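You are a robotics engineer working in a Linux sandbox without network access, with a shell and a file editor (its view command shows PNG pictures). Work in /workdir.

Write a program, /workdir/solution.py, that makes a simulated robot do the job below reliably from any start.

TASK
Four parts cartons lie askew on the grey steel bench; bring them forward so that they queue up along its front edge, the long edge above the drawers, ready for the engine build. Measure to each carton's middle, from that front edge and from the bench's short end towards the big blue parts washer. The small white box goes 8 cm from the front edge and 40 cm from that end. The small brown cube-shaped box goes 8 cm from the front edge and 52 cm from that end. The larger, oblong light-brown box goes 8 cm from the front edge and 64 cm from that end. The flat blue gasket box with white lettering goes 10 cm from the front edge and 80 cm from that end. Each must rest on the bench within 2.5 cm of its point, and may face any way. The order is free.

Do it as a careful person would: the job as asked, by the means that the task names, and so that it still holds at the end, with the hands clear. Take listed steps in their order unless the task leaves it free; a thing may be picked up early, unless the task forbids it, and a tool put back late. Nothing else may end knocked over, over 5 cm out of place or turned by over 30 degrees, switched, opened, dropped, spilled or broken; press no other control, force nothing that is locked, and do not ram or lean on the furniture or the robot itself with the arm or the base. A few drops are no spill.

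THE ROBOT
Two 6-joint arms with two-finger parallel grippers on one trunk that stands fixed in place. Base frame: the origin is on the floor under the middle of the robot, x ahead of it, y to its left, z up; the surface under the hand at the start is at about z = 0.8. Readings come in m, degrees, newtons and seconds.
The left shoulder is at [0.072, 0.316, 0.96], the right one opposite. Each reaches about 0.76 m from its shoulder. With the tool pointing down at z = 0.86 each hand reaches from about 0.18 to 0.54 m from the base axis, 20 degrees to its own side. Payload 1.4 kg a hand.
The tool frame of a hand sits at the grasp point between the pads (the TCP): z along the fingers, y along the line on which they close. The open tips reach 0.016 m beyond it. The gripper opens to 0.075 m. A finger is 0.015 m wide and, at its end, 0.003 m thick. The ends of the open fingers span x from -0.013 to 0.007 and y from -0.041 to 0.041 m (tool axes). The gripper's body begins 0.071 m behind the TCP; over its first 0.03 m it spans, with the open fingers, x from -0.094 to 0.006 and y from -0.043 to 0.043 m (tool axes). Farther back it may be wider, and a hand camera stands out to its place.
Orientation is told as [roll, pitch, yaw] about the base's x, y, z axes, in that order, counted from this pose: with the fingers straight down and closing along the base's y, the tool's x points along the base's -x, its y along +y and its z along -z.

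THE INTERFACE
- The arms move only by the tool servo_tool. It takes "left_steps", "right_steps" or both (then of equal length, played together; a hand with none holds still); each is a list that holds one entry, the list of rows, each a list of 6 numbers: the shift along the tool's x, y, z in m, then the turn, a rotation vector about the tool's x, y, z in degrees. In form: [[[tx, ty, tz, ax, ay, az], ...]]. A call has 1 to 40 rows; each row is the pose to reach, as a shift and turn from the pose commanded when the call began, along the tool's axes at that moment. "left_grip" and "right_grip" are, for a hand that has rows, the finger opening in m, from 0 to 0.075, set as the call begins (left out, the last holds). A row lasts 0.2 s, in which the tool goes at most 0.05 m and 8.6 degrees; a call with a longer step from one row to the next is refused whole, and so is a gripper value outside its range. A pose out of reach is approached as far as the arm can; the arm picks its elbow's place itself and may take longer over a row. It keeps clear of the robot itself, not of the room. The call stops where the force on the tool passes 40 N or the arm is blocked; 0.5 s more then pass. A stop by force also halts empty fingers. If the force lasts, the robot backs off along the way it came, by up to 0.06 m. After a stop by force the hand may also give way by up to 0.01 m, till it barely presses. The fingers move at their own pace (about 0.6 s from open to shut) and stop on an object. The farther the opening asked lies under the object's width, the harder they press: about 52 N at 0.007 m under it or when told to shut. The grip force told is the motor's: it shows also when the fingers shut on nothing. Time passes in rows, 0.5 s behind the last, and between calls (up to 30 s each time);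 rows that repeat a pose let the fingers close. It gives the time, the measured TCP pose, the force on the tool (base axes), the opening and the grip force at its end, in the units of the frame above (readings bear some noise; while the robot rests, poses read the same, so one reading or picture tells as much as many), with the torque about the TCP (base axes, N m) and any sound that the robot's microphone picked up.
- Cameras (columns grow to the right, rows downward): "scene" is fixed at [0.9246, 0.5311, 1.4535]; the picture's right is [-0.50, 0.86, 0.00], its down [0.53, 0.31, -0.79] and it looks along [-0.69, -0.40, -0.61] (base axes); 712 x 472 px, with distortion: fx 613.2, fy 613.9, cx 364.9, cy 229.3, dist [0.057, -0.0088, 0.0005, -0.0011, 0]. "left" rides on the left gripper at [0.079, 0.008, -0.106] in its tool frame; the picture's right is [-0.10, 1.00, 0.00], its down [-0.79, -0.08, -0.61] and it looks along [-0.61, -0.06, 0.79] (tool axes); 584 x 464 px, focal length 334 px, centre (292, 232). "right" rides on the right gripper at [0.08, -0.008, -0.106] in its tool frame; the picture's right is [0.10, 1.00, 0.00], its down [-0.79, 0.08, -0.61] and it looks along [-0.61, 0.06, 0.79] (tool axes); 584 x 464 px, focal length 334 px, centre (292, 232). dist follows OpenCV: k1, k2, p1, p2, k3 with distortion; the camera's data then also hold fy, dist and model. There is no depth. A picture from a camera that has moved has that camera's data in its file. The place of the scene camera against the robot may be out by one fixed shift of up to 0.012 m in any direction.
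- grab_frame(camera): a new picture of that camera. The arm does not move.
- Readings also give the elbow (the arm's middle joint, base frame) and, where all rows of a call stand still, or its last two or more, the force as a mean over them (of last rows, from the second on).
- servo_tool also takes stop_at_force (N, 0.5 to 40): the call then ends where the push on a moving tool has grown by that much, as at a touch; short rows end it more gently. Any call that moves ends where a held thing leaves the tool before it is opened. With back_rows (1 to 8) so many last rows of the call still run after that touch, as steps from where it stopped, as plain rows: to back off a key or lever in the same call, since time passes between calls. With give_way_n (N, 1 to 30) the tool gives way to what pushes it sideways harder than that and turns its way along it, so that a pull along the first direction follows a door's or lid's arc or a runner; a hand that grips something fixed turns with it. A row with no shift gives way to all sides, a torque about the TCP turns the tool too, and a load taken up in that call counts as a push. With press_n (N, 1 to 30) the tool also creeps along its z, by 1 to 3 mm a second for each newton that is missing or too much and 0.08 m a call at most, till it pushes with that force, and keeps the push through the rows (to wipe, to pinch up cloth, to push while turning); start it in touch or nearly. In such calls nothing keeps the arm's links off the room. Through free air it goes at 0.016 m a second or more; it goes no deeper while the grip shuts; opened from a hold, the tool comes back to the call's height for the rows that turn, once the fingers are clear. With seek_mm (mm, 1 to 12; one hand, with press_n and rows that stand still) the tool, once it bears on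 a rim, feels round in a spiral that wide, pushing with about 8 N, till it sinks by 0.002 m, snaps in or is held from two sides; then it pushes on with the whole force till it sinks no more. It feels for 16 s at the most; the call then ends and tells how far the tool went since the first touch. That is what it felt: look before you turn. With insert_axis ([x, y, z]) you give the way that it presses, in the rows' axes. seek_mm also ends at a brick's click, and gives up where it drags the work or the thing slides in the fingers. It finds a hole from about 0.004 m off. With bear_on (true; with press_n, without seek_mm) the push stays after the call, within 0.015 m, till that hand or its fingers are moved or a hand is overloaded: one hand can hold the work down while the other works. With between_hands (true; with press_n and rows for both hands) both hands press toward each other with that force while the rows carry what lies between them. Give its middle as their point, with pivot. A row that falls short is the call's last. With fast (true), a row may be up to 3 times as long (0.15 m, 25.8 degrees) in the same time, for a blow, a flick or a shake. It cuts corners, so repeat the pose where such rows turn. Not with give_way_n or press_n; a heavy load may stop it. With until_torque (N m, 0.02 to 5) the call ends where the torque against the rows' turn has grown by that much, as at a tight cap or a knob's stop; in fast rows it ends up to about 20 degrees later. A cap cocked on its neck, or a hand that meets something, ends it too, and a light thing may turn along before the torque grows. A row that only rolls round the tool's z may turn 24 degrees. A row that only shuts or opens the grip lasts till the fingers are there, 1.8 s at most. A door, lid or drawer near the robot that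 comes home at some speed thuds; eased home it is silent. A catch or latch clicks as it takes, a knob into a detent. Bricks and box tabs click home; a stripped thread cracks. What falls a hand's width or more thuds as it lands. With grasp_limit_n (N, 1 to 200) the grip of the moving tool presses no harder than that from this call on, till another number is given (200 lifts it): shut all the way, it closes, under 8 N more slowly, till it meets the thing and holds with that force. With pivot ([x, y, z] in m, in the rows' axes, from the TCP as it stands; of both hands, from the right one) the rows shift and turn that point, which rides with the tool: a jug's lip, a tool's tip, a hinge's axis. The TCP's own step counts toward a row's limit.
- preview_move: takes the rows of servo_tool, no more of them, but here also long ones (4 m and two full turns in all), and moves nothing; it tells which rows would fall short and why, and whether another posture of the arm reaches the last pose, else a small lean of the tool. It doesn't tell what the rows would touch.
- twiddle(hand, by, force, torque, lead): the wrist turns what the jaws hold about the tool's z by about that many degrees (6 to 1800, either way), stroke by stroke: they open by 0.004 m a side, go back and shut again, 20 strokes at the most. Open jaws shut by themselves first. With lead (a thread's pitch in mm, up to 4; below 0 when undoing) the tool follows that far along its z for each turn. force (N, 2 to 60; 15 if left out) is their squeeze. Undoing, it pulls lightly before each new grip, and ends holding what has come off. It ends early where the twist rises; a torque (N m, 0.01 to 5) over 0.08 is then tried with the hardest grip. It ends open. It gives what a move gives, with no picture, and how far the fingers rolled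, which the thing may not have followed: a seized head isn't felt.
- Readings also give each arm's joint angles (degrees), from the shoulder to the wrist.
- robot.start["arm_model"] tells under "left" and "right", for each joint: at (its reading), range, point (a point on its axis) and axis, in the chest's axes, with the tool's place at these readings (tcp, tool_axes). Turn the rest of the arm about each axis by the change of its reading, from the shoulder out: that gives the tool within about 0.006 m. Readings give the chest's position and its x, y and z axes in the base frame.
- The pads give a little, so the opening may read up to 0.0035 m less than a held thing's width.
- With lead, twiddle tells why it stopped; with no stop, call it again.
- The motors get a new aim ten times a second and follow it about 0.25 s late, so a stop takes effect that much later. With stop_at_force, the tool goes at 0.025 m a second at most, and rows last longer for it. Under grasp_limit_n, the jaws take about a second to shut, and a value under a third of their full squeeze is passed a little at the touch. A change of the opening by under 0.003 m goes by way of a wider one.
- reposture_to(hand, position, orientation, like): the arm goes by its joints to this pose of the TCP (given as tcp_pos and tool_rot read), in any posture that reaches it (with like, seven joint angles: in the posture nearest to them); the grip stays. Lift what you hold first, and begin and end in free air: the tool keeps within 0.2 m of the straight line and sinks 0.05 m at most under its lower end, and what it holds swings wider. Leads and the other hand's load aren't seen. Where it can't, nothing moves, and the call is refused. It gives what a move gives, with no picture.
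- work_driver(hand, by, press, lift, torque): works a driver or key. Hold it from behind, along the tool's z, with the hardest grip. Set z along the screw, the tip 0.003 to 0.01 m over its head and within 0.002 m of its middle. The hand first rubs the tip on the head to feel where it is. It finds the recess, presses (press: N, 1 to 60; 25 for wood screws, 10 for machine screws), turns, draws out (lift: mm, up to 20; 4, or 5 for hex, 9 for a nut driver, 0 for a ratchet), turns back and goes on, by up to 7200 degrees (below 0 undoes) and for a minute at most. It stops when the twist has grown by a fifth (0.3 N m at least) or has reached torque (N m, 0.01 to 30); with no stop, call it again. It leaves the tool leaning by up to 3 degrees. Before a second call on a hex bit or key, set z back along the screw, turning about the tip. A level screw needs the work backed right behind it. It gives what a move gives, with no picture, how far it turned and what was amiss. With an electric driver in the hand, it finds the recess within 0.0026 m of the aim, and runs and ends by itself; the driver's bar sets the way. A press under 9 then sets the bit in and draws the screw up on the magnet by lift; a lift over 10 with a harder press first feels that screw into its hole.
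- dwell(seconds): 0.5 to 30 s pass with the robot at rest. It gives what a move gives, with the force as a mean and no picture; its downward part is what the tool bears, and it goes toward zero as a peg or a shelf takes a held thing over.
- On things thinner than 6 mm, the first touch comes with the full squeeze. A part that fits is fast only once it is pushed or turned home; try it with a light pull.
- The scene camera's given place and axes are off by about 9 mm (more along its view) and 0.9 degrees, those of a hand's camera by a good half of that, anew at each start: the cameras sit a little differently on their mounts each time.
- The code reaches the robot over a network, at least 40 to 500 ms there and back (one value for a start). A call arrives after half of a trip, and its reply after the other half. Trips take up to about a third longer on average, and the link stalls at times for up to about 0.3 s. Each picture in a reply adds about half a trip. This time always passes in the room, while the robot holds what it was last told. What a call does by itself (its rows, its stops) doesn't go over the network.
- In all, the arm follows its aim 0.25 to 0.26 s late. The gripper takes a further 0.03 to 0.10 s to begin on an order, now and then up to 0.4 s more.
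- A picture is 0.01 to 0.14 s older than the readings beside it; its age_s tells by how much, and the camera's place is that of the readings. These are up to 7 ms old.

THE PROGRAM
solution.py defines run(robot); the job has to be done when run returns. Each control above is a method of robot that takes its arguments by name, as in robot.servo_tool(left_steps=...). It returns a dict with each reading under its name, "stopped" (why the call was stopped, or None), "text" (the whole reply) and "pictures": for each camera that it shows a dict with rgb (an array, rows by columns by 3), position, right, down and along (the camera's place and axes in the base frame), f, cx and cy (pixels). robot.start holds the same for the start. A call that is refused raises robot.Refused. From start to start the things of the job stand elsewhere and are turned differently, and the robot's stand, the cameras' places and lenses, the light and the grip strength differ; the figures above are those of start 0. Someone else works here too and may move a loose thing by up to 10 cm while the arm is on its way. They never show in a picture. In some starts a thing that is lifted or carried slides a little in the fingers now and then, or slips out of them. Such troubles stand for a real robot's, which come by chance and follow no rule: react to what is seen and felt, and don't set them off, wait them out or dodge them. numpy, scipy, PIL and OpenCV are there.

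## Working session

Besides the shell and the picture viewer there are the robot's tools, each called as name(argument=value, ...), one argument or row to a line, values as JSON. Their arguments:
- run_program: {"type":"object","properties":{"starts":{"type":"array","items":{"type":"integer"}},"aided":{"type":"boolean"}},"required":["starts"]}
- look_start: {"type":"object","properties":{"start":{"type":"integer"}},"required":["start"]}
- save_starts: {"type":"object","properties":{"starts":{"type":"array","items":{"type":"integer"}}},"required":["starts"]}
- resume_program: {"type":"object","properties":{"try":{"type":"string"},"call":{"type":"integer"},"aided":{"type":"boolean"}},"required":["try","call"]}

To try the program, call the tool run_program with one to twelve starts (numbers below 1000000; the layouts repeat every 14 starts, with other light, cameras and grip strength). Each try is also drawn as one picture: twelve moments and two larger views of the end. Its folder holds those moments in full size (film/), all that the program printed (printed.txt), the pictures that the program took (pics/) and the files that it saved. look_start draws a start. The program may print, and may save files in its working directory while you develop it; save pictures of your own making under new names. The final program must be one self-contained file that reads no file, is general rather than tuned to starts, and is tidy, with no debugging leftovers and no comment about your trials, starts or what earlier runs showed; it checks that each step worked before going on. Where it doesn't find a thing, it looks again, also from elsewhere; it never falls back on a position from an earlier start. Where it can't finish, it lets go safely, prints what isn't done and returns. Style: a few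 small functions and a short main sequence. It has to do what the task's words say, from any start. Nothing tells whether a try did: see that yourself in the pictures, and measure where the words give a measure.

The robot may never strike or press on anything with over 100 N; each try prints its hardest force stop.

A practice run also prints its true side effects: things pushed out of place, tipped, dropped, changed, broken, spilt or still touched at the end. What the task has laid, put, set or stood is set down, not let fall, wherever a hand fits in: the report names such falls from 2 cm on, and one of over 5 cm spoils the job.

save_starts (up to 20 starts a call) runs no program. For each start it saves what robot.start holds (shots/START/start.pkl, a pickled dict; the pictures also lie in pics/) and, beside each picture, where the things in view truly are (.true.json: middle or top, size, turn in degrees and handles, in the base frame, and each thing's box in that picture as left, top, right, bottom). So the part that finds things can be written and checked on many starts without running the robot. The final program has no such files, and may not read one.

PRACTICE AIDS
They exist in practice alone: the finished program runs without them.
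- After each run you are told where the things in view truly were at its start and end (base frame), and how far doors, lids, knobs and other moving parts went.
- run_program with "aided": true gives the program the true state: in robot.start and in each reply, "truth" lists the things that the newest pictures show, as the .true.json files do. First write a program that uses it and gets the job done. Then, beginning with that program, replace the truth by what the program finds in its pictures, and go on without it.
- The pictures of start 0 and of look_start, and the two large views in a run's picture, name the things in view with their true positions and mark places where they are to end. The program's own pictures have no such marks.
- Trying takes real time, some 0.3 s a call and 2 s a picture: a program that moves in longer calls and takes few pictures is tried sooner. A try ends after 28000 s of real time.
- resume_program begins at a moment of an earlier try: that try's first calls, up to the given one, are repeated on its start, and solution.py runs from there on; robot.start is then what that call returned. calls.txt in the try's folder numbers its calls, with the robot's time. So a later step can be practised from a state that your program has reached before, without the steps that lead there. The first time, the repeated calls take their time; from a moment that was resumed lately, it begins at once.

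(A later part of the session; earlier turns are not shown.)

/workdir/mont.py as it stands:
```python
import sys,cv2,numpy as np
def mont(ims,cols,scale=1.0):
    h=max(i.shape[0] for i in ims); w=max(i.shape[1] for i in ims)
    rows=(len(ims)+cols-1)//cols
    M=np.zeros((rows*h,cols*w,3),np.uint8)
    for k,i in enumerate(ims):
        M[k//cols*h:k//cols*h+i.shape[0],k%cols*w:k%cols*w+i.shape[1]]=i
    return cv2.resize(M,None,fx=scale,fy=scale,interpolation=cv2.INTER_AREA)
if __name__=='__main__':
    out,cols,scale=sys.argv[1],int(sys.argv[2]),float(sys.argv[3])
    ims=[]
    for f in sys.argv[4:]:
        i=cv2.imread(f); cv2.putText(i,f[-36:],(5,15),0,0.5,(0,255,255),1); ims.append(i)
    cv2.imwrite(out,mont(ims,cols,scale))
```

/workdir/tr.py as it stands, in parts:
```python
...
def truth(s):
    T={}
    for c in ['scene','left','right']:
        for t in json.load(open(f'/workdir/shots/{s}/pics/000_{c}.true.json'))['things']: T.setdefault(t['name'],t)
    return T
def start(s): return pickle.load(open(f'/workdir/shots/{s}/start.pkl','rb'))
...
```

View /workdir/v/a.png

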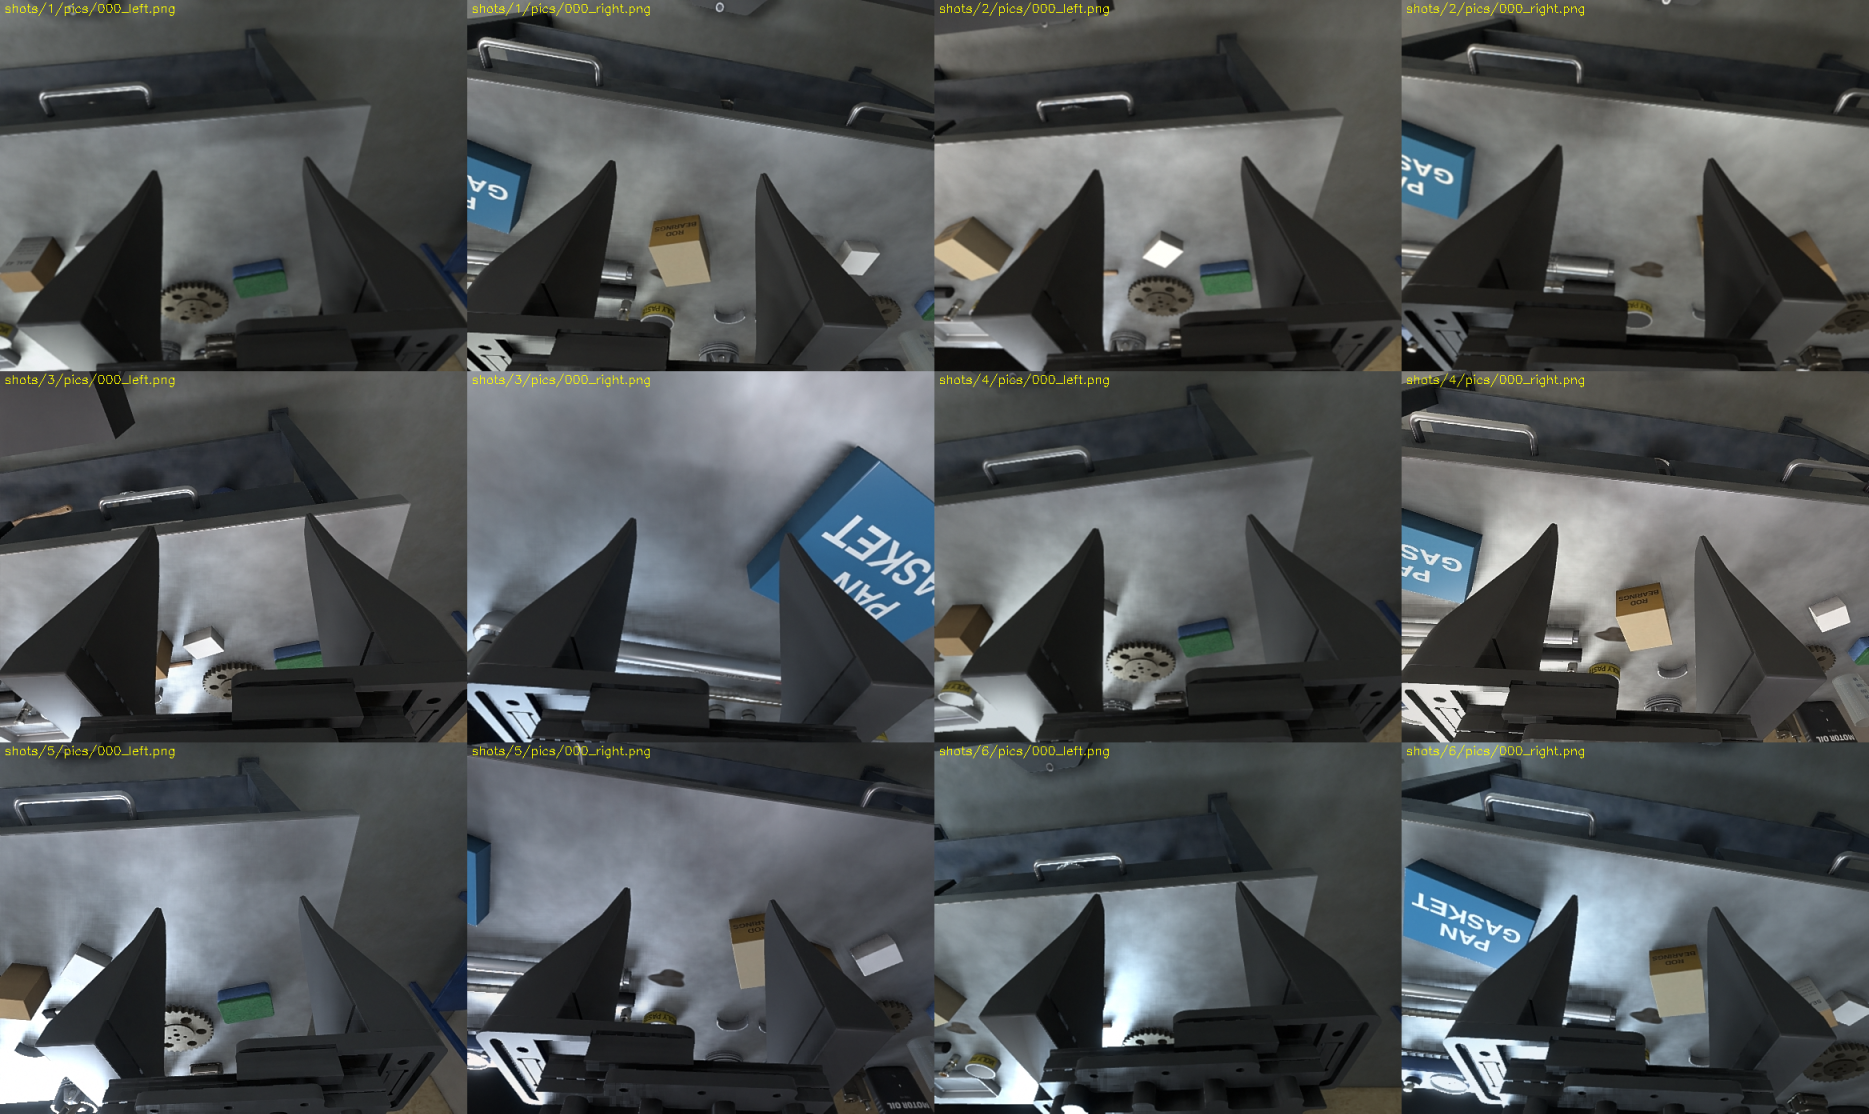

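```bash
cd /workdir; cat > geo.py <<'E'
import numpy as np, cv2
def project(p,P):
    P=np.asarray(P,float)-p['position']
    x,y,z=P@p['right'],P@p['down'],P@p['along']
    x,y=x/z,y/z
    if 'dist' in p:
        k1,k2,p1,p2,k3=p['dist']; r=x*x+y*y; g=1+k1*r+k2*r*r+k3*r**3
        x,y=x*g+2*p1*x*y+p2*(r+2*x*x), y*g+p1*(r+2*y*y)+2*p2*x*y
    return np.stack([p['f']*x+p['cx'],p.get('fy',p['f'])*y+p['cy']],-1)
def corners(t):
    a=np.radians(t['yaw']); R=np.array([[np.cos(a),-np.sin(a),0],[np.sin(a),np.cos(a),0],[0,0,1]])
    C=np.array([[x,y,z] for z in(-1,1) for x,y in((-1,-1),(1,-1),(1,1),(-1,1))])*np.array(t['size'])/2
    return C@R.T+t['centre']
E=[(0,1),(1,2),(2,3),(3,0),(4,5),(5,6),(6,7),(7,4),(0,4),(1,5),(2,6),(3,7)]
def overlay(p,things,k=2):
    im=cv2.resize(p['rgb'][:,:,::-1].copy(),None,fx=k,fy=k,interpolation=cv2.INTER_CUBIC)
    def line(a,b,c):
        P=np.linspace(a,b,30); P=P[(P-p['position'])@p['along']>0.05]
        if len(P)>1: cv2.polylines(im,[np.clip(((project(p,P)+.5)*k-.5)*16,-1e6,1e6).astype(np.int32)],False,c,1,cv2.LINE_AA,4)
    for t in things:
        if t['name'].endswith('box'):
            C=corners(t)
            for a,b in E: line(C[a],C[b],(0,255,0))
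        if t['name']=='assembly bench':
            x,y,z=t['top']; Q=np.array([[x-.36,y-.66,z],[x-.36,y+.66,z],[x+.36,y+.66,z],[x+.36,y-.66,z]])
            for i in range(4): line(Q[i],Q[(i+1)%4],(0,0,255))
    return im
E
python3 -c "
from geo import *; from tr import *; from mont import mont
ims=[overlay(start(s)['pictures'][c],truth(s).values(),1.3) for s,c in [(1,'scene'),(4,'scene'),(1,'left'),(4,'right')]]
cv2.imwrite('v/a.png',mont(ims,2))
for s in range(20):
    p=start(s)['pictures']; print(s,p['scene'].get('dist'),p['scene'].get('model'),list(p['left'].keys()) if s==0 else '',p['left']['f'],p['right']['f'],p['left']['cx'])
"
```

```text
0 [ 0.057  -0.0088  0.0005 -0.0011  0.    ] radial ['position', 'right', 'down', 'along', 'f', 'cx', 'cy', 'age_s', 'rgb'] 334.3 334.3 292.0
1 [ 0.057  -0.0088  0.0005 -0.0011  0.    ] radial  334.3 334.3 292.0
2 [ 0.057  -0.0088  0.0005 -0.0011  0.    ] radial  334.3 334.3 292.0
3 [ 0.057  -0.0088  0.0005 -0.0011  0.    ] radial  334.3 334.3 292.0
4 [ 0.057  -0.0088  0.0005 -0.0011  0.    ] radial  334.3 334.3 292.0
5 [ 0.057  -0.0088  0.0005 -0.0011  0.    ] radial  334.3 334.3 292.0
6 [ 0.057  -0.0088  0.0005 -0.0011  0.    ] radial  334.3 334.3 292.0
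7 [ 0.057  -0.0088  0.0005 -0.0011  0.    ] radial  334.3 334.3 292.0
8 [ 0.057  -0.0088  0.0005 -0.0011  0.    ] radial  334.3 334.3 292.0
9 [ 0.057  -0.0088  0.0005 -0.0011  0.    ] radial  334.3 334.3 292.0
10 [ 0.057  -0.0088  0.0005 -0.0011  0.    ] radial  334.3 334.3 292.0
11 [ 0.057  -0.0088  0.0005 -0.0011  0.    ] radial  334.3 334.3 292.0
12 [ 0.057  -0.0088  0.0005 -0.0011  0.    ] radial  334.3 334.3 292.0
13 [ 0.057  -0.0088  0.0005 -0.0011  0.    ] radial  334.3 334.3 292.0
14 [ 0.057  -0.0088  0.0005 -0.0011  0.    ] radial  334.3 334.3 292.0
15 [ 0.057  -0.0088  0.0005 -0.0011  0.    ] radial  334.3 334.3 292.0
16 [ 0.057  -0.0088  0.0005 -0.0011  0.    ] radial  334.3 334.3 292.0
17 [ 0.057  -0.0088  0.0005 -0.0011  0.    ] radial  334.3 334.3 292.0
18 [ 0.057  -0.0088  0.0005 -0.0011  0.    ] radial  334.3 334.3 292.0
19 [ 0.057  -0.0088  0.0005 -0.0011  0.    ] radial  334.3 334.3 292.0
```

View /workdir/v/a.png

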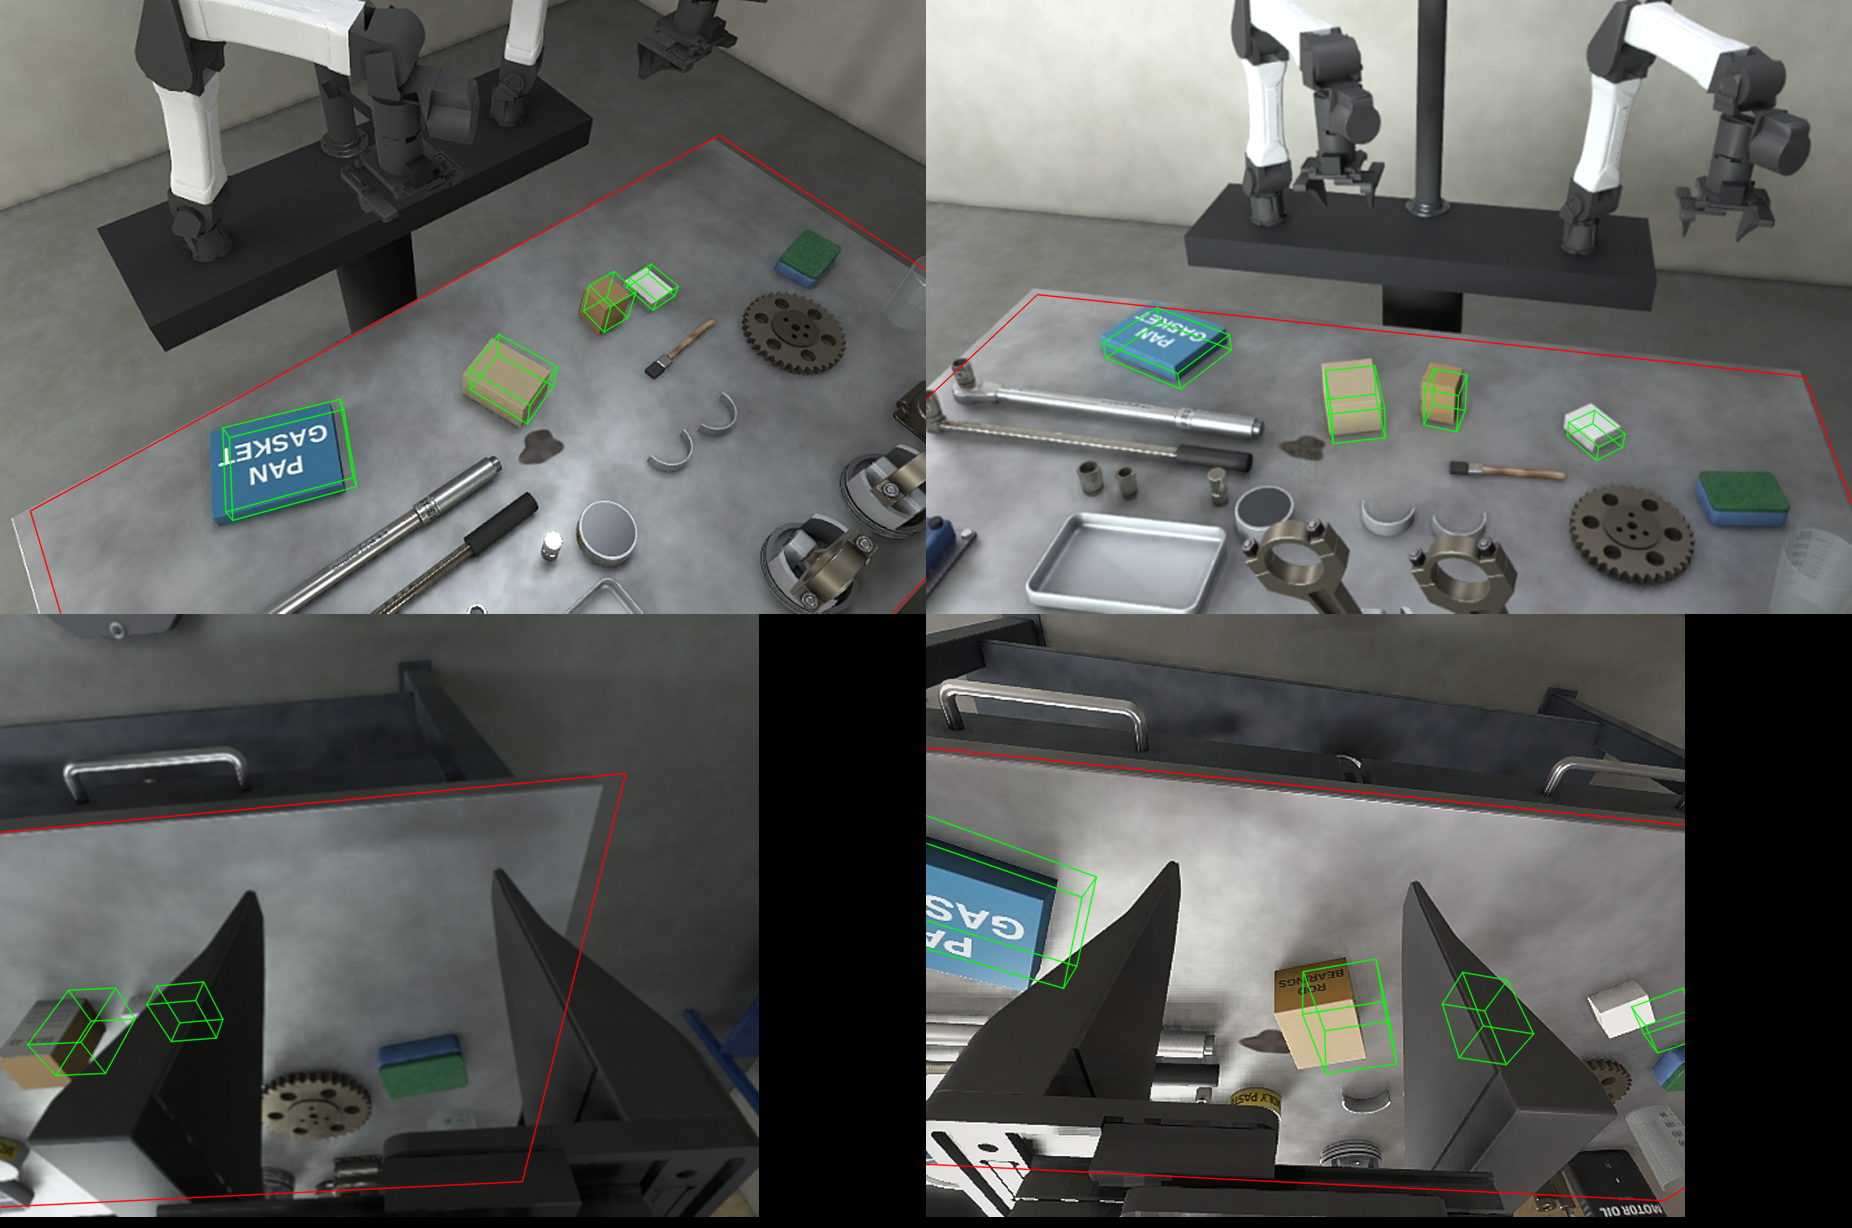

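```bash
cd /workdir; cat > solution.py <<'E'
import numpy as np, pickle, time
from scipy.spatial.transform import Rotation as Rot
DOWN=np.diag([-1.,1,-1])
def pose(r,h):
    return np.array(r[h+'_tcp_pos']), Rot.from_euler('xyz',r[h+'_tool_rot'],degrees=True).as_matrix()@DOWN
def ori(yaw=0,tilt=0):
    return Rot.from_euler('yz',[-tilt,yaw],degrees=True).as_matrix()@DOWN
LOG=[]
class Bot:
    def __init__(s,robot): s.robot=robot; s.r=robot.start; LOG.append(('start',s.r))
    def move(s,h,p,R=None,step=.035,hold=1,tag='',**kw):
        p0,R0=pose(s.r,h)
        if R is None: R=R0
        d=R0.T@(np.array(p)-p0); w=Rot.from_matrix(R0.T@R).as_rotvec(degrees=True)
        n=int(max(np.linalg.norm(d)/step,np.linalg.norm(w)/7))+1
        rows=[[*(d*k/n),*(w*k/n)] for k in list(range(1,n+1))+[n]*hold]
        s.r=s.robot.servo_tool(**{h+'_steps':[[[float(v) for v in r] for r in rows]]},**kw)
        r=s.r
        print(tag,h,'want',np.round(p,3),'got',r[h+'_tcp_pos'],r[h+'_tool_rot'],'F',r[h+'_contact_force'],'g',r[h+'_grip_width'],r['stopped'],r['clock'],list(r['pictures']))
        return r
    def shot(s,c,tag):
        r=s.robot.grab_frame(camera=c); LOG.append((tag,r,s.r)); return r
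def things(r): return {t['name']:t for t in r['truth']}
def run(robot):
    b=Bot(robot); T=things(robot.start)
    r=b.move('left',[.25,.4,1.0],ori(0,0)); print(r['text']); print(list(r))
    r=b.shot('left','a'); print(r['text'],list(r))
    b.move('right',[.25,-.3,1.0],ori(0,0)); b.shot('right','a')
    b.move('left',[.3,.4,1.12],ori(0,25)); b.shot('left','b')
    b.move('right',[.3,-.1,1.12],ori(0,25)); b.shot('right','b')
    b.shot('scene','b')
    c=np.array(T['bearing box']['centre'])
    b.move('right',[c[0],c[1],.93],ori(20,20),right_grip=.04)
    b.move('right',[c[0],c[1],.93],ori(20,20)); b.shot('right','hover');b.shot('scene','hover')
    b.move('right',[c[0],c[1],.885],ori(20,20))
    r=b.move('right',[c[0],c[1],.85],ori(20,20),step=.005,stop_at_force=5);print(r['text'])
    p,R=pose(r,'right')
    r=b.move('right',p,R,hold=5,press_n=8); print(r['text'])
    print(things(b.shot('scene','touch'))['bearing box'])
    p,R=pose(r,'right')
    r=b.move('right',p+[.33-c[0],.11-c[1],0],R,step=.01,press_n=8); print(r['text'])
    print(things(b.shot('scene','dragged'))['bearing box']); b.shot('right','dragged')
    p,R=pose(r,'right')
    b.move('right',p+[0,0,.08])
    c=np.array(T['gasket box']['centre'])
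    b.move('right',[c[0],c[1],.93],ori(0,0),right_grip=.07)
    b.move('right',[c[0],c[1],.93],ori(0,0)); b.shot('right','hover');b.shot('scene','hover')
    b.move('right',[c[0],c[1],.86],ori(0,0))
    r=b.move('right',[c[0],c[1],.825],ori(0,0),step=.005,stop_at_force=5)
    p,R=pose(r,'right')
    r=b.move('right',p,R,hold=5,press_n=8)
    print(things(b.shot('scene','touch'))['gasket box'])
    p,R=pose(r,'right')
    r=b.move('right',p+[.35-c[0],-.05-c[1],0],R,step=.01,press_n=8)
    print(things(b.shot('scene','dragged'))['gasket box']); b.shot('right','dragged')
    p,R=pose(r,'right')
    b.move('right',p+[0,0,.08])
    pickle.dump(LOG,open('log.pkl','wb'))
E
```

```text
(no output)
```

run_program(
  starts=[0],
  aided=true,
)

```text
start 0: the program ran to its end; ended at 55 s after 33 calls; force stops 0; side effects: none; picture: runs/003_start0/film.png
truly, at the start (base frame, m): dowel box middle [0.459, 0.385, 0.812], turned 130.0 degrees; assembly bench top [0.61, 0.09, 0.8], turned -90.0 degrees; seal box middle [0.49, 0.274, 0.834], turned 130.0 degrees; bearing box middle [0.484, 0.097, 0.827], turned -70.0 degrees; gasket box middle [0.39, -0.182, 0.815], turned -110.0 degrees; torque setting grip middle [0.557, -0.099, 0.815], turned to 200.0 degrees (shut 0.0, open 300.0); fastener drawer middle [0.441, -0.195, 0.682], slid to 0.0 (shut 0.0, open 0.36); sponge middle [0.57, 0.61, 0.816]; gasket drawer middle [0.441, 0.375, 0.682], slid to 0.0 (shut 0.0, open 0.36)
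truly, at the end (base frame, m): dowel box middle [0.459, 0.385, 0.812], turned 130.0 degrees; assembly bench top [0.61, 0.09, 0.8], turned -90.0 degrees; seal box middle [0.49, 0.274, 0.834], turned 130.0 degrees; bearing box middle [0.484, 0.097, 0.827], turned -70.0 degrees; gasket box middle [0.356, -0.065, 0.815], turned -110.0 degrees; torque setting grip middle [0.557, -0.099, 0.815], turned to 200.0 degrees (shut 0.0, open 300.0); breaker bar middle [0.625, -0.266, 0.818], turned 90.0 degrees; new valve lifter middle [0.685, -0.05, 0.824], turned -90.0 degrees; socket middle [0.695, -0.17, 0.82], turned -90.0 degrees; torque wrench middle [0.553, -0.337, 0.818], turned 89.0 degrees; moly paste tin middle [0.71, 0.02, 0.814], turned -90.0 degrees; socket middle [0.695, -0.22, 0.82], turned -90.0 degrees; main bearing shell middle [0.687, 0.17, 0.81], turned 0.0 degrees; paste brush middle [0.57, 0.312, 0.805], turned -85.0 degrees
truly, parts that move: torque setting grip turns from 0 (shut) to 300 (open) degrees: 200 at the start, 200 to 200 on the way, 200 at the end; fastener drawer slides from 0 (shut) to 360 (open) mm: 0 at the start, 0 to 0 on the way, 0 at the end; gasket drawer slides from 0 (shut) to 360 (open) mm: 0 at the start, 0 to 0 on the way, 0 at the end; number 1 connecting rod turns from -28 (shut) to 28 (open) degrees: 28 at the start, 28 to 28 on the way, 28 at the end
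'yaw': -70.0, 'tilt': 0, 'foot_top_z': [0.8, 0.855]}
 right want [0.304 0.074 0.908] got [0.3228, 0.0795, 0.852] [-0.2, -20.1, 17.3] F [4.3, 4.5, 0.1] g 0.0402 None 30.3 []
clock: 30.3
left_tcp_pos: [0.298, 0.4011, 1.1211]
left_tool_rot: [0.4, -25.3, 0.0]
left_contact_force: [-0.7, -1.3, -1.6]
left_moment: [0.05, -0.04, 0.03]
left_grip_width: 0.0749
left_gripper_force: 0.2
left_joint angles: [-25.8, -6.9, 0.0, 78.0, 85.7, 79.6, -23.6]
left_elbow: [0.0478, 0.2937, 1.2245]
right_tcp_pos: [0.3228, 0.0795, 0.852]
right_tool_rot: [-0.2, -20.1, 17.3]
right_contact_force: [4.3, 4.5, 0.1]
right_moment: [0.0, 0.03, -0.01]
right_grip_width: 0.0402
right_gripper_force: 0.1
right_joint angles: [56.6, 39.3, 0.0, 80.5, 44.5, 102.7, 37.6]
right_elbow: [0.1625, -0.1427, 1.1636]
right joints allow a turn about the tool's z of: [80.0, -160.0]
chest position: [-0.0, -0.0, 0.9601]
chest axes: [[1.0, 0.0, 0.0], [0.0, 1.0, 0.0], [0.0, 0.0, 1.0]]
{'name': 'bearing box', 'centre': [0.484, 0.097, 0.827], 'size': [0.075, 0.1, 0.055], 'yaw': -70.0, 'tilt': 0, 'foot_top_z': [0.8, 0.855]}
 right want [0.323 0.08  0.932] got [0.3224, 0.0784, 0.9272] [-0.5, -19.8, 17.4] F [-0.3, -1.5, -2.7] g 0.0402 None 33.7 []
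 right want [ 0.39  -0.182  0.93 ] got [0.3895, -0.1824, 0.9373] [0.5, -1.0, -0.5] F [-6.9, -1.1, -2.3] g 0.0699 None 36.6 []
 right want [ 0.39  -0.182  0.93 ] got [0.3897, -0.182, 0.9306] [0.1, 0.1, 0.0] F [-3.8, -1.5, -1.0] g 0.0699 None 38.1 []
 right want [ 0.39  -0.182  0.86 ] got [0.3921, -0.1803, 0.8639] [0.3, -0.4, 0.2] F [-3.2, -2.0, 1.5] g 0.0699 None 41.7 []
 right want [ 0.39  -0.182  0.825] got [0.3887, -0.1808, 0.8484] [0.0, 0.1, 0.2] F [3.5, -0.3, 0.1] g 0.0699 stopped in row 6 (right hand): the force on the tool changed by as much as was asked; the commanded pose now lies on the row's line, as far along as the tool got 43.9 []
 right want [ 0.389 -0.181  0.848] got [0.3888, -0.1813, 0.8461] [-0.1, 0.3, 0.2] F [1.9, -0.3, 8.3] g 0.0698 None 46.2 []
{'name': 'gasket box', 'centre': [0.39, -0.182, 0.815], 'size': [0.16, 0.12, 0.03], 'yaw': -110.0, 'tilt': 0, 'foot_top_z': [0.8, 0.83]}
 right want [ 0.349 -0.049  0.846] got [0.3543, -0.0619, 0.8457] [-1.6, -0.9, 0.4] F [-1.4, -6.0, 10.1] g 0.07 None 51.1 []
{'name': 'gasket box', 'centre': [0.356, -0.065, 0.815], 'size': [0.16, 0.12, 0.03], 'yaw': -110.0, 'tilt': 0, 'foot_top_z': [0.8, 0.83]}
 right want [ 0.354 -0.062  0.926] got [0.3504, -0.0567, 0.8953] [-1.2, 1.0, 0.4] F [-0.5, -1.6, -2.7] g 0.0699 None 54.6 []
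```

```bash
cd /workdir; ls runs/003_start0 runs/003_start0/*/; grep -v -E '^(left_|right_|chest|clock)' runs/003_start0/printed.txt | head -40 | cut -c1-420; head -5 runs/003_start0/calls.txt | cut -c1-200
```

```text
runs/003_start0:
calls.txt
film
film.png
log.pkl
pics
printed.txt
solution.py

runs/003_start0/film/:
00_0s.png
01_6s.png
02_12s.png
03_19s.png
04_25s.png
05_26s.png
06_31s.png
07_37s.png
08_40s.png
09_47s.png
10_52s.png
11_55s.png

runs/003_start0/pics/:
000_left.json
000_left.png
000_right.json
000_right.png
000_scene.json
000_scene.png
002_left.json
002_left.png
005_right.json
005_right.png
007_left.json
007_left.png
010_right.json
010_right.png
011_scene.json
011_scene.png
014_right.json
014_right.png
015_scene.json
015_scene.png
020_scene.json
020_scene.png
022_scene.json
022_scene.png
023_right.json
023_right.png
028_right.json
028_right.png
029_scene.json
029_scene.png
034_scene.json
034_scene.png
036_scene.json
036_scene.png
037_right.json
037_right.png
 left want [0.25 0.4  1.  ] got [0.2497, 0.4003, 0.9993] [-0.2, 0.4, -0.2] F [2.1, 2.1, 1.7] g 0.0749 None 1.9 []
left joints allow a turn about the tool's z of: [100.0, -150.0]
['stopped', 'text', 'clock', 'left_tcp_pos', 'left_tool_rot', 'left_contact_force', 'left_moment', 'left_grip_width', 'left_gripper_force', 'left_joint angles', 'left_elbow', 'right_tcp_pos', 'right_tool_rot', 'right_contact_force', 'right_moment', 'right_grip_width', 'right_gripper_force', 'right_joint angles', 'right_elbow', "left joints allow a turn about the tool's z of", 'chest position', 'chest axes', 'truth', 
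taken ['stopped', 'text', 'taken', 'truth', 'pictures']
 right want [ 0.25 -0.3   1.  ] got [0.2514, -0.2997, 1.0021] [-0.2, 0.2, -0.1] F [2.4, 0.9, 1.8] g 0.0749 None 5.6 []
 left want [0.3  0.4  1.12] got [0.2981, 0.4009, 1.1199] [0.3, -25.1, 0.0] F [-0.7, -2.5, -3.2] g 0.0749 None 8.3 []
 right want [ 0.3  -0.1   1.12] got [0.2933, -0.119, 1.1081] [0.8, -23.4, -0.1] F [-1.0, -3.8, -3.2] g 0.0749 None 11.6 []
 right want [0.484 0.097 0.93 ] got [0.4388, 0.0397, 0.9769] [-0.1, -21.5, 14.3] F [-4.5, -2.7, 0.6] g 0.0402 None 16.1 []
 right want [0.484 0.097 0.93 ] got [0.4393, 0.0421, 0.9752] [0.1, -21.6, 14.5] F [-1.0, -1.9, 0.7] g 0.0402 None 17.4 []
 right want [0.484 0.097 0.885] got [0.4398, 0.0436, 0.9634] [-0.4, -20.6, 15.2] F [0.8, 0.7, -0.3] g 0.0402 None 20.1 []
 right want [0.484 0.097 0.85 ] got [0.4509, 0.0569, 0.9224] [-0.6, -19.9, 16.7] F [3.2, 1.5, -2.6] g 0.0402 None 22.9 []
right hand out of reach, approached as far as the arm can: row 9 (row 9: the arm can't take that pose from this posture; short by 0.005 m and 0.0 degrees)
right joints allow a turn about the tool's z of: [10.0, 0.0]
 right want [0.451 0.057 0.922] got [0.4576, 0.0607, 0.9081] [-0.3, -20.6, 16.8] F [-2.6, -2.8, -1.1] g 0.0402 None 25.1 []
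right joints allow a turn about the tool's z of: [0.0, -10.0]
{'name': 'bearing box', 'centre': [0.484, 0.097, 0.827], 'size': [0.075, 0.1, 0.055], 'yaw': -70.0, 'tilt': 0, 'foot_top_z': [0.8, 0.855]}
 right want [0.304 0.074 0.908] got [0.3228, 0.0795, 0.852] [-0.2, -20.1, 17.3] F [4.3, 4.5, 0.1] g 0.0402 None 30.3 []
right joints allow a turn about the tool's z of: [80.0, -160.0]
{'name': 'bearing box', 'centre': [0.484, 0.097, 0.827], 'size': [0.075, 0.1, 0.055], 'yaw': -70.0, 'tilt': 0, 'foot_top_z': [0.8, 0.855]}
 right want [0.323 0.08  0.932] got [0.3224, 0.0784, 0.9272] [-0.5, -19.8, 17.4] F [-0.3, -1.5, -2.7] g 0.0402 None 33.7 []
 right want [ 0.39  -0.182  0.93 ] got [0.3895, -0.1824, 0.9373] [0.5, -1.0, -0.5] F [-6.9, -1.1, -2.3] g 0.0699 None 36.6 []
 right want [ 0.39  -0.182  0.93 ] got [0.3897, -0.182, 0.9306] [0.1, 0.1, 0.0] F [-3.8, -1.5, -1.0] g 0.0699 None 38.1 []
 right want [ 0.39  -0.182  0.86 ] got [0.3921, -0.1803, 0.8639] [0.3, -0.4, 0.2] F [-3.2, -2.0, 1.5] g 0.0699 None 41.7 []
 right want [ 0.39  -0.182  0.825] got [0.3887, -0.1808, 0.8484] [0.0, 0.1, 0.2] F [3.5, -0.3, 0.1] g 0.0699 stopped in row 6 (right hand): the force on the tool changed by as much as was asked; the commanded pose now lies on the row's line, as far along as the tool got 43.9 []
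 right want [ 0.389 -0.181  0.848] got [0.3888, -0.1813, 0.8461] [-0.1, 0.3, 0.2] F [1.9, -0.3, 8.3] g 0.0698 None 46.2 []
{'name': 'gasket box', 'centre': [0.39, -0.182, 0.815], 'size': [0.16, 0.12, 0.03], 'yaw': -110.0, 'tilt': 0, 'foot_top_z': [0.8, 0.83]}
 right want [ 0.349 -0.049  0.846] got [0.3543, -0.0619, 0.8457] [-1.6, -0.9, 0.4] F [-1.4, -6.0, 10.1] g 0.07 None 51.1 []
{'name': 'gasket box', 'centre': [0.356, -0.065, 0.815], 'size': [0.16, 0.12, 0.03], 'yaw': -110.0, 'tilt': 0, 'foot_top_z': [0.8, 0.83]}
 right want [ 0.354 -0.062  0.926] got [0.3504, -0.0567, 0.8953] [-1.2, 1.0, 0.4] F [-0.5, -1.6, -2.7] g 0.0699 None 54.6 []
1 1.9 s servo_tool
2 2.5 s grab_frame
3 5.6 s servo_tool
4 6.1 s grab_frame
5 8.3 s servo_tool
```

View /workdir/runs/003_start0/film.png

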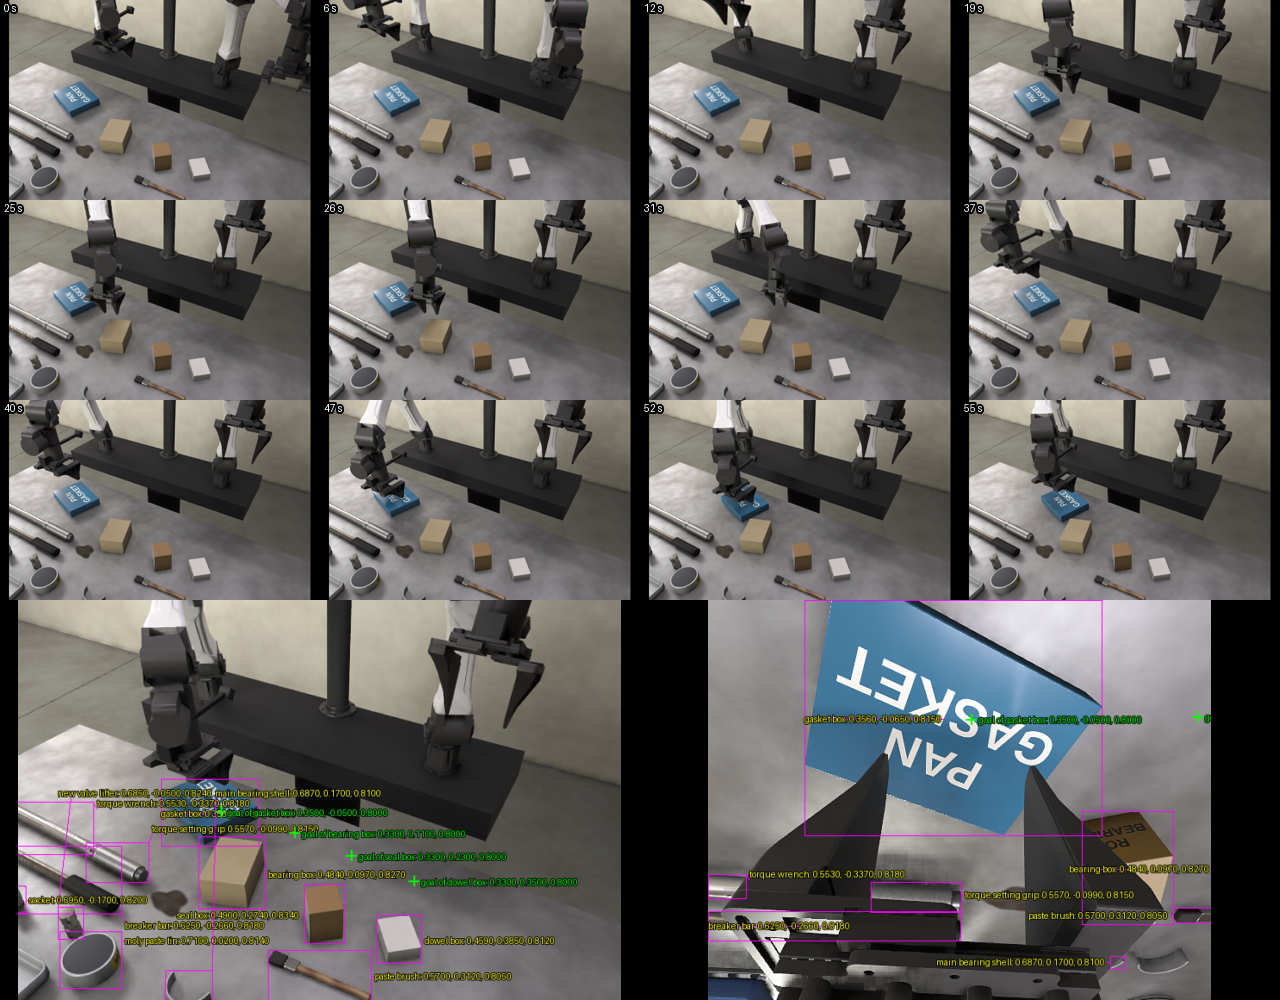

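```bash
cd /workdir; grep -E '^right_joint' runs/003_start0/printed.txt; cat > kin.py <<'E'
import numpy as np, pickle
from scipy.spatial.transform import Rotation as Rot
def fk(m,q):
    R=np.eye(3); t=np.zeros(3); pts=[];axs=[]
    for a,p,ax,v in zip(m['at'],m['point'],m['axis'],q):
        p=np.array(p);ax=np.array(ax); pts.append(R@p+t); axs.append(R@ax)
        Q=Rot.from_rotvec(ax*np.radians(v-a)).as_matrix()
        t=t+R@(p-Q@p); R=R@Q
    return R@m['tcp']+t, R@np.array(m['tool_axes']).T, np.array(pts),np.array(axs)
if __name__=='__main__':
    np.set_printoptions(precision=4,suppress=True)
    from tr import start
    for s in (0,3):
      for h in('left','right'):
        m=start(s)['arm_model'][h]
        p,R,pts,axs=fk(m,[0,0,0,90,0,90,0]); print(h,p,R.T.tolist() and '',np.c_[pts,axs],R,sep='\n') if s==0 else print(p)
    L=pickle.load(open('runs/003_start0/log.pkl','rb'))
    m=L[0][1]['arm_model']['right']
    for e in L[1:]:
        r=e[2]; print(e[0],r['right_joint angles'],r['right_tcp_pos'],fk(m,r['right_joint angles'])[0]+[0,0,.96])
E
python3 kin.py
```

```text
right_joint angles: [46.8, 23.5, 0.0, 68.9, 87.5, 89.7, 46.6]
right_joint angles: [43.3, 65.7, 0.0, 15.8, 80.9, 99.3, 25.3]
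right_joint angles: [43.1, 63.4, 0.0, 24.0, 74.1, 99.3, 24.9]
right_joint angles: [56.6, 39.3, 0.0, 80.5, 44.5, 102.7, 37.6]
left
[0.5653 0.3    0.2799]

[[ 0.06    0.3    -0.0409  0.      0.     -1.    ]
 [ 0.08    0.3     0.     -0.      1.      0.    ]
 [ 0.08    0.3     0.      0.      0.      0.    ]
 [ 0.08    0.3     0.264  -0.      1.     -0.    ]
 [ 0.3251  0.3     0.324  -0.      1.     -0.    ]
 [ 0.399   0.3001  0.3634  0.      0.      1.0001]
 [ 0.4344  0.3     0.3239 -1.     -0.0001  0.0001]]
[[ 0.     -0.0001  1.    ]
 [-0.      1.      0.0001]
 [-1.      0.     -0.0001]]
right
[ 0.5653 -0.3001  0.28  ]

[[ 0.06   -0.3    -0.0409  0.      0.      1.    ]
 [ 0.08   -0.3     0.      0.      1.      0.    ]
 [ 0.08   -0.3     0.      0.      0.      0.    ]
 [ 0.08   -0.3     0.2641  0.      1.     -0.    ]
 [ 0.325  -0.3     0.324   0.      1.     -0.    ]
 [ 0.3989 -0.3     0.3635  0.0001 -0.     -1.    ]
 [ 0.4343 -0.3001  0.324   1.     -0.0001  0.0001]]
[[ 0.0001  0.0001  1.    ]
 [ 0.      1.     -0.0001]
 [-1.      0.      0.0001]]
[0.5653 0.2999 0.28  ]
[ 0.5653 -0.3     0.28  ]
a [46.8, 23.5, 0.0, 68.9, 87.5, 89.7, 46.6] [0.2706, -0.0274, 1.0115] [ 0.2708 -0.0277  1.0116]
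a [0.1, -7.7, 0.0, 106.7, 81.1, 90.2, 0.3] [0.2514, -0.2997, 1.0021] [ 0.2516 -0.3001  1.0023]
b [0.1, -7.7, 0.0, 106.8, 81.1, 90.2, 0.3] [0.2513, -0.2997, 1.002] [ 0.2512 -0.3001  1.002 ]
b [40.7, 2.3, 0.0, 71.9, 87.1, 104.4, 38.3] [0.2933, -0.119, 1.1081] [ 0.2933 -0.1192  1.1081]
b [40.7, 2.3, 0.0, 71.9, 87.1, 104.4, 38.3] [0.2933, -0.119, 1.1081] [ 0.2933 -0.1192  1.1081]
hover [43.1, 59.4, 0.0, 15.7, 85.8, 100.1, 26.9] [0.4393, 0.0421, 0.9752] [0.4393 0.0417 0.9746]
hover [43.1, 59.4, 0.0, 15.7, 85.8, 100.1, 26.9] [0.4393, 0.0421, 0.9752] [0.4393 0.0417 0.9746]
touch [43.1, 63.4, 0.0, 24.0, 74.1, 99.3, 24.9] [0.4576, 0.0607, 0.9081] [0.4579 0.0604 0.9079]
dragged [56.6, 39.3, 0.0, 80.5, 44.5, 102.7, 37.6] [0.3228, 0.0795, 0.852] [0.3229 0.0796 0.8521]
dragged [56.6, 39.3, 0.0, 80.5, 44.5, 102.7, 37.6] [0.3228, 0.0795, 0.852] [0.3229 0.0796 0.8521]
hover [17.4, 27.3, 0.0, 81.9, 70.9, 89.8, 17.4] [0.3897, -0.182, 0.9306] [ 0.3897 -0.1824  0.9305]
hover [17.4, 27.3, 0.0, 81.9, 70.9, 89.8, 17.4] [0.3897, -0.182, 0.9306] [ 0.3897 -0.1824  0.9305]
touch [17.7, 32.0, 0.0, 94.6, 53.7, 90.0, 17.5] [0.3888, -0.1813, 0.8461] [ 0.3886 -0.1813  0.8459]
dragged [35.9, 36.5, 0.0, 87.1, 56.5, 91.8, 35.5] [0.3543, -0.0619, 0.8457] [ 0.3544 -0.0619  0.8457]
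dragged [35.9, 36.5, 0.0, 87.1, 56.5, 91.8, 35.5] [0.3543, -0.0619, 0.8457] [ 0.3544 -0.0619  0.8457]
```

```bash
cd /workdir; p=runs/003_start0/pics; python3 mont.py v/a.png 3 0.9 $p/002_left.png $p/005_right.png $p/007_left.png $p/010_right.png $p/014_right.png $p/028_right.png
```

```text
(no output)
```

View /workdir/v/a.png

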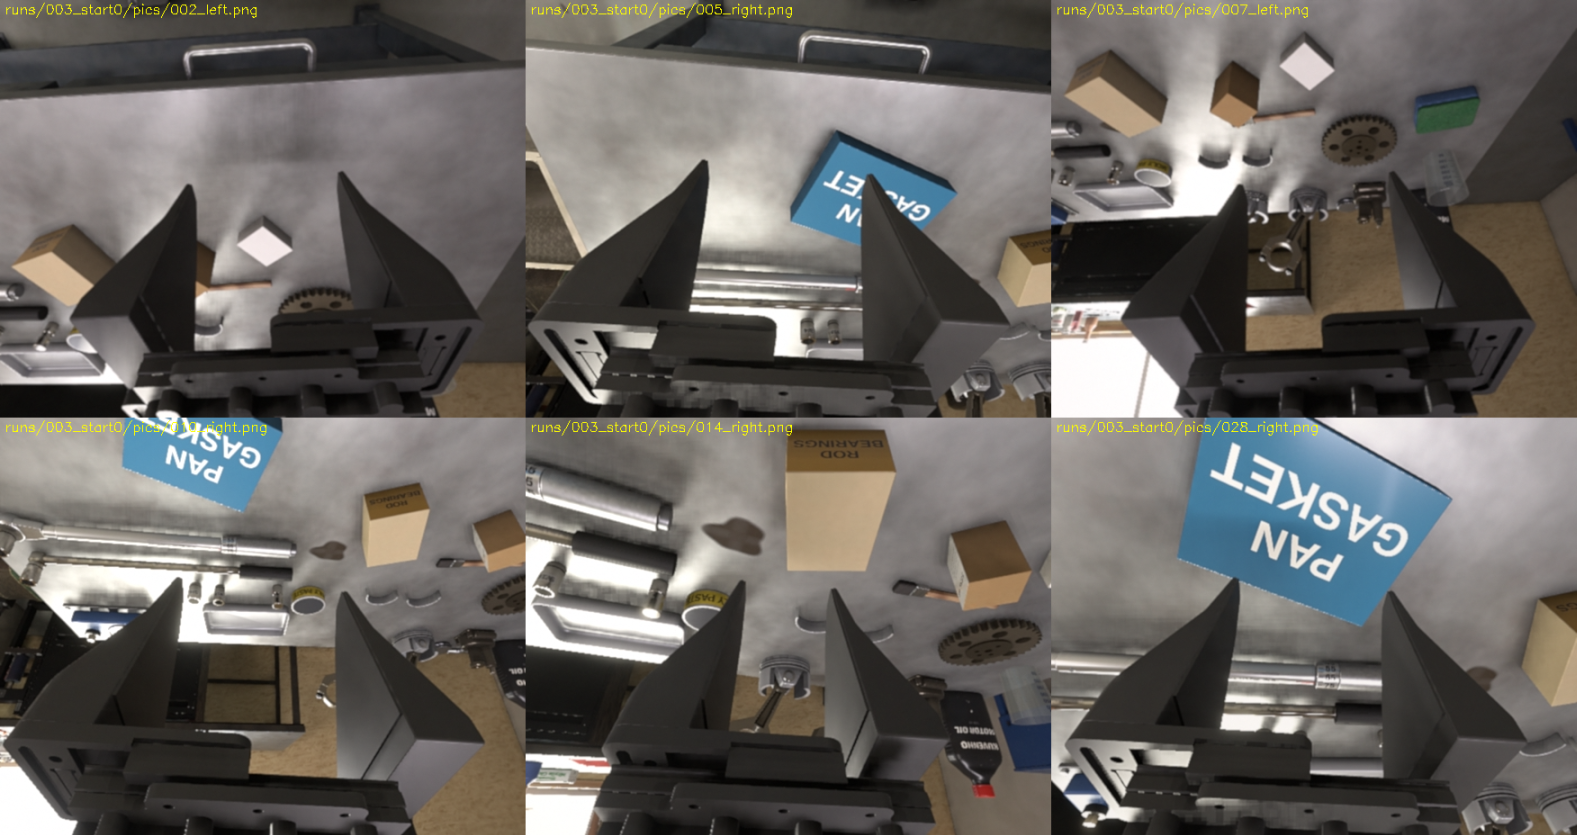

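```bash
cd /workdir; python3 - <<'E'
import cv2,numpy as np
from mont import mont
ims=[]
for f,b in [('runs/003_start0/film/04_25s.png',None),('runs/003_start0/film/08_40s.png',None),('runs/003_start0/film/06_31s.png',None)]:
    i=cv2.imread(f); h,w=i.shape[:2]; ims.append(cv2.resize(np.clip((i[:int(h*.62),:int(w*.5)]/255.)**.6*255,0,255).astype(np.uint8),(640,540),interpolation=cv2.INTER_CUBIC))
cv2.imwrite('v/a.png',mont(ims,3))
E
```

```text
(no output)
```

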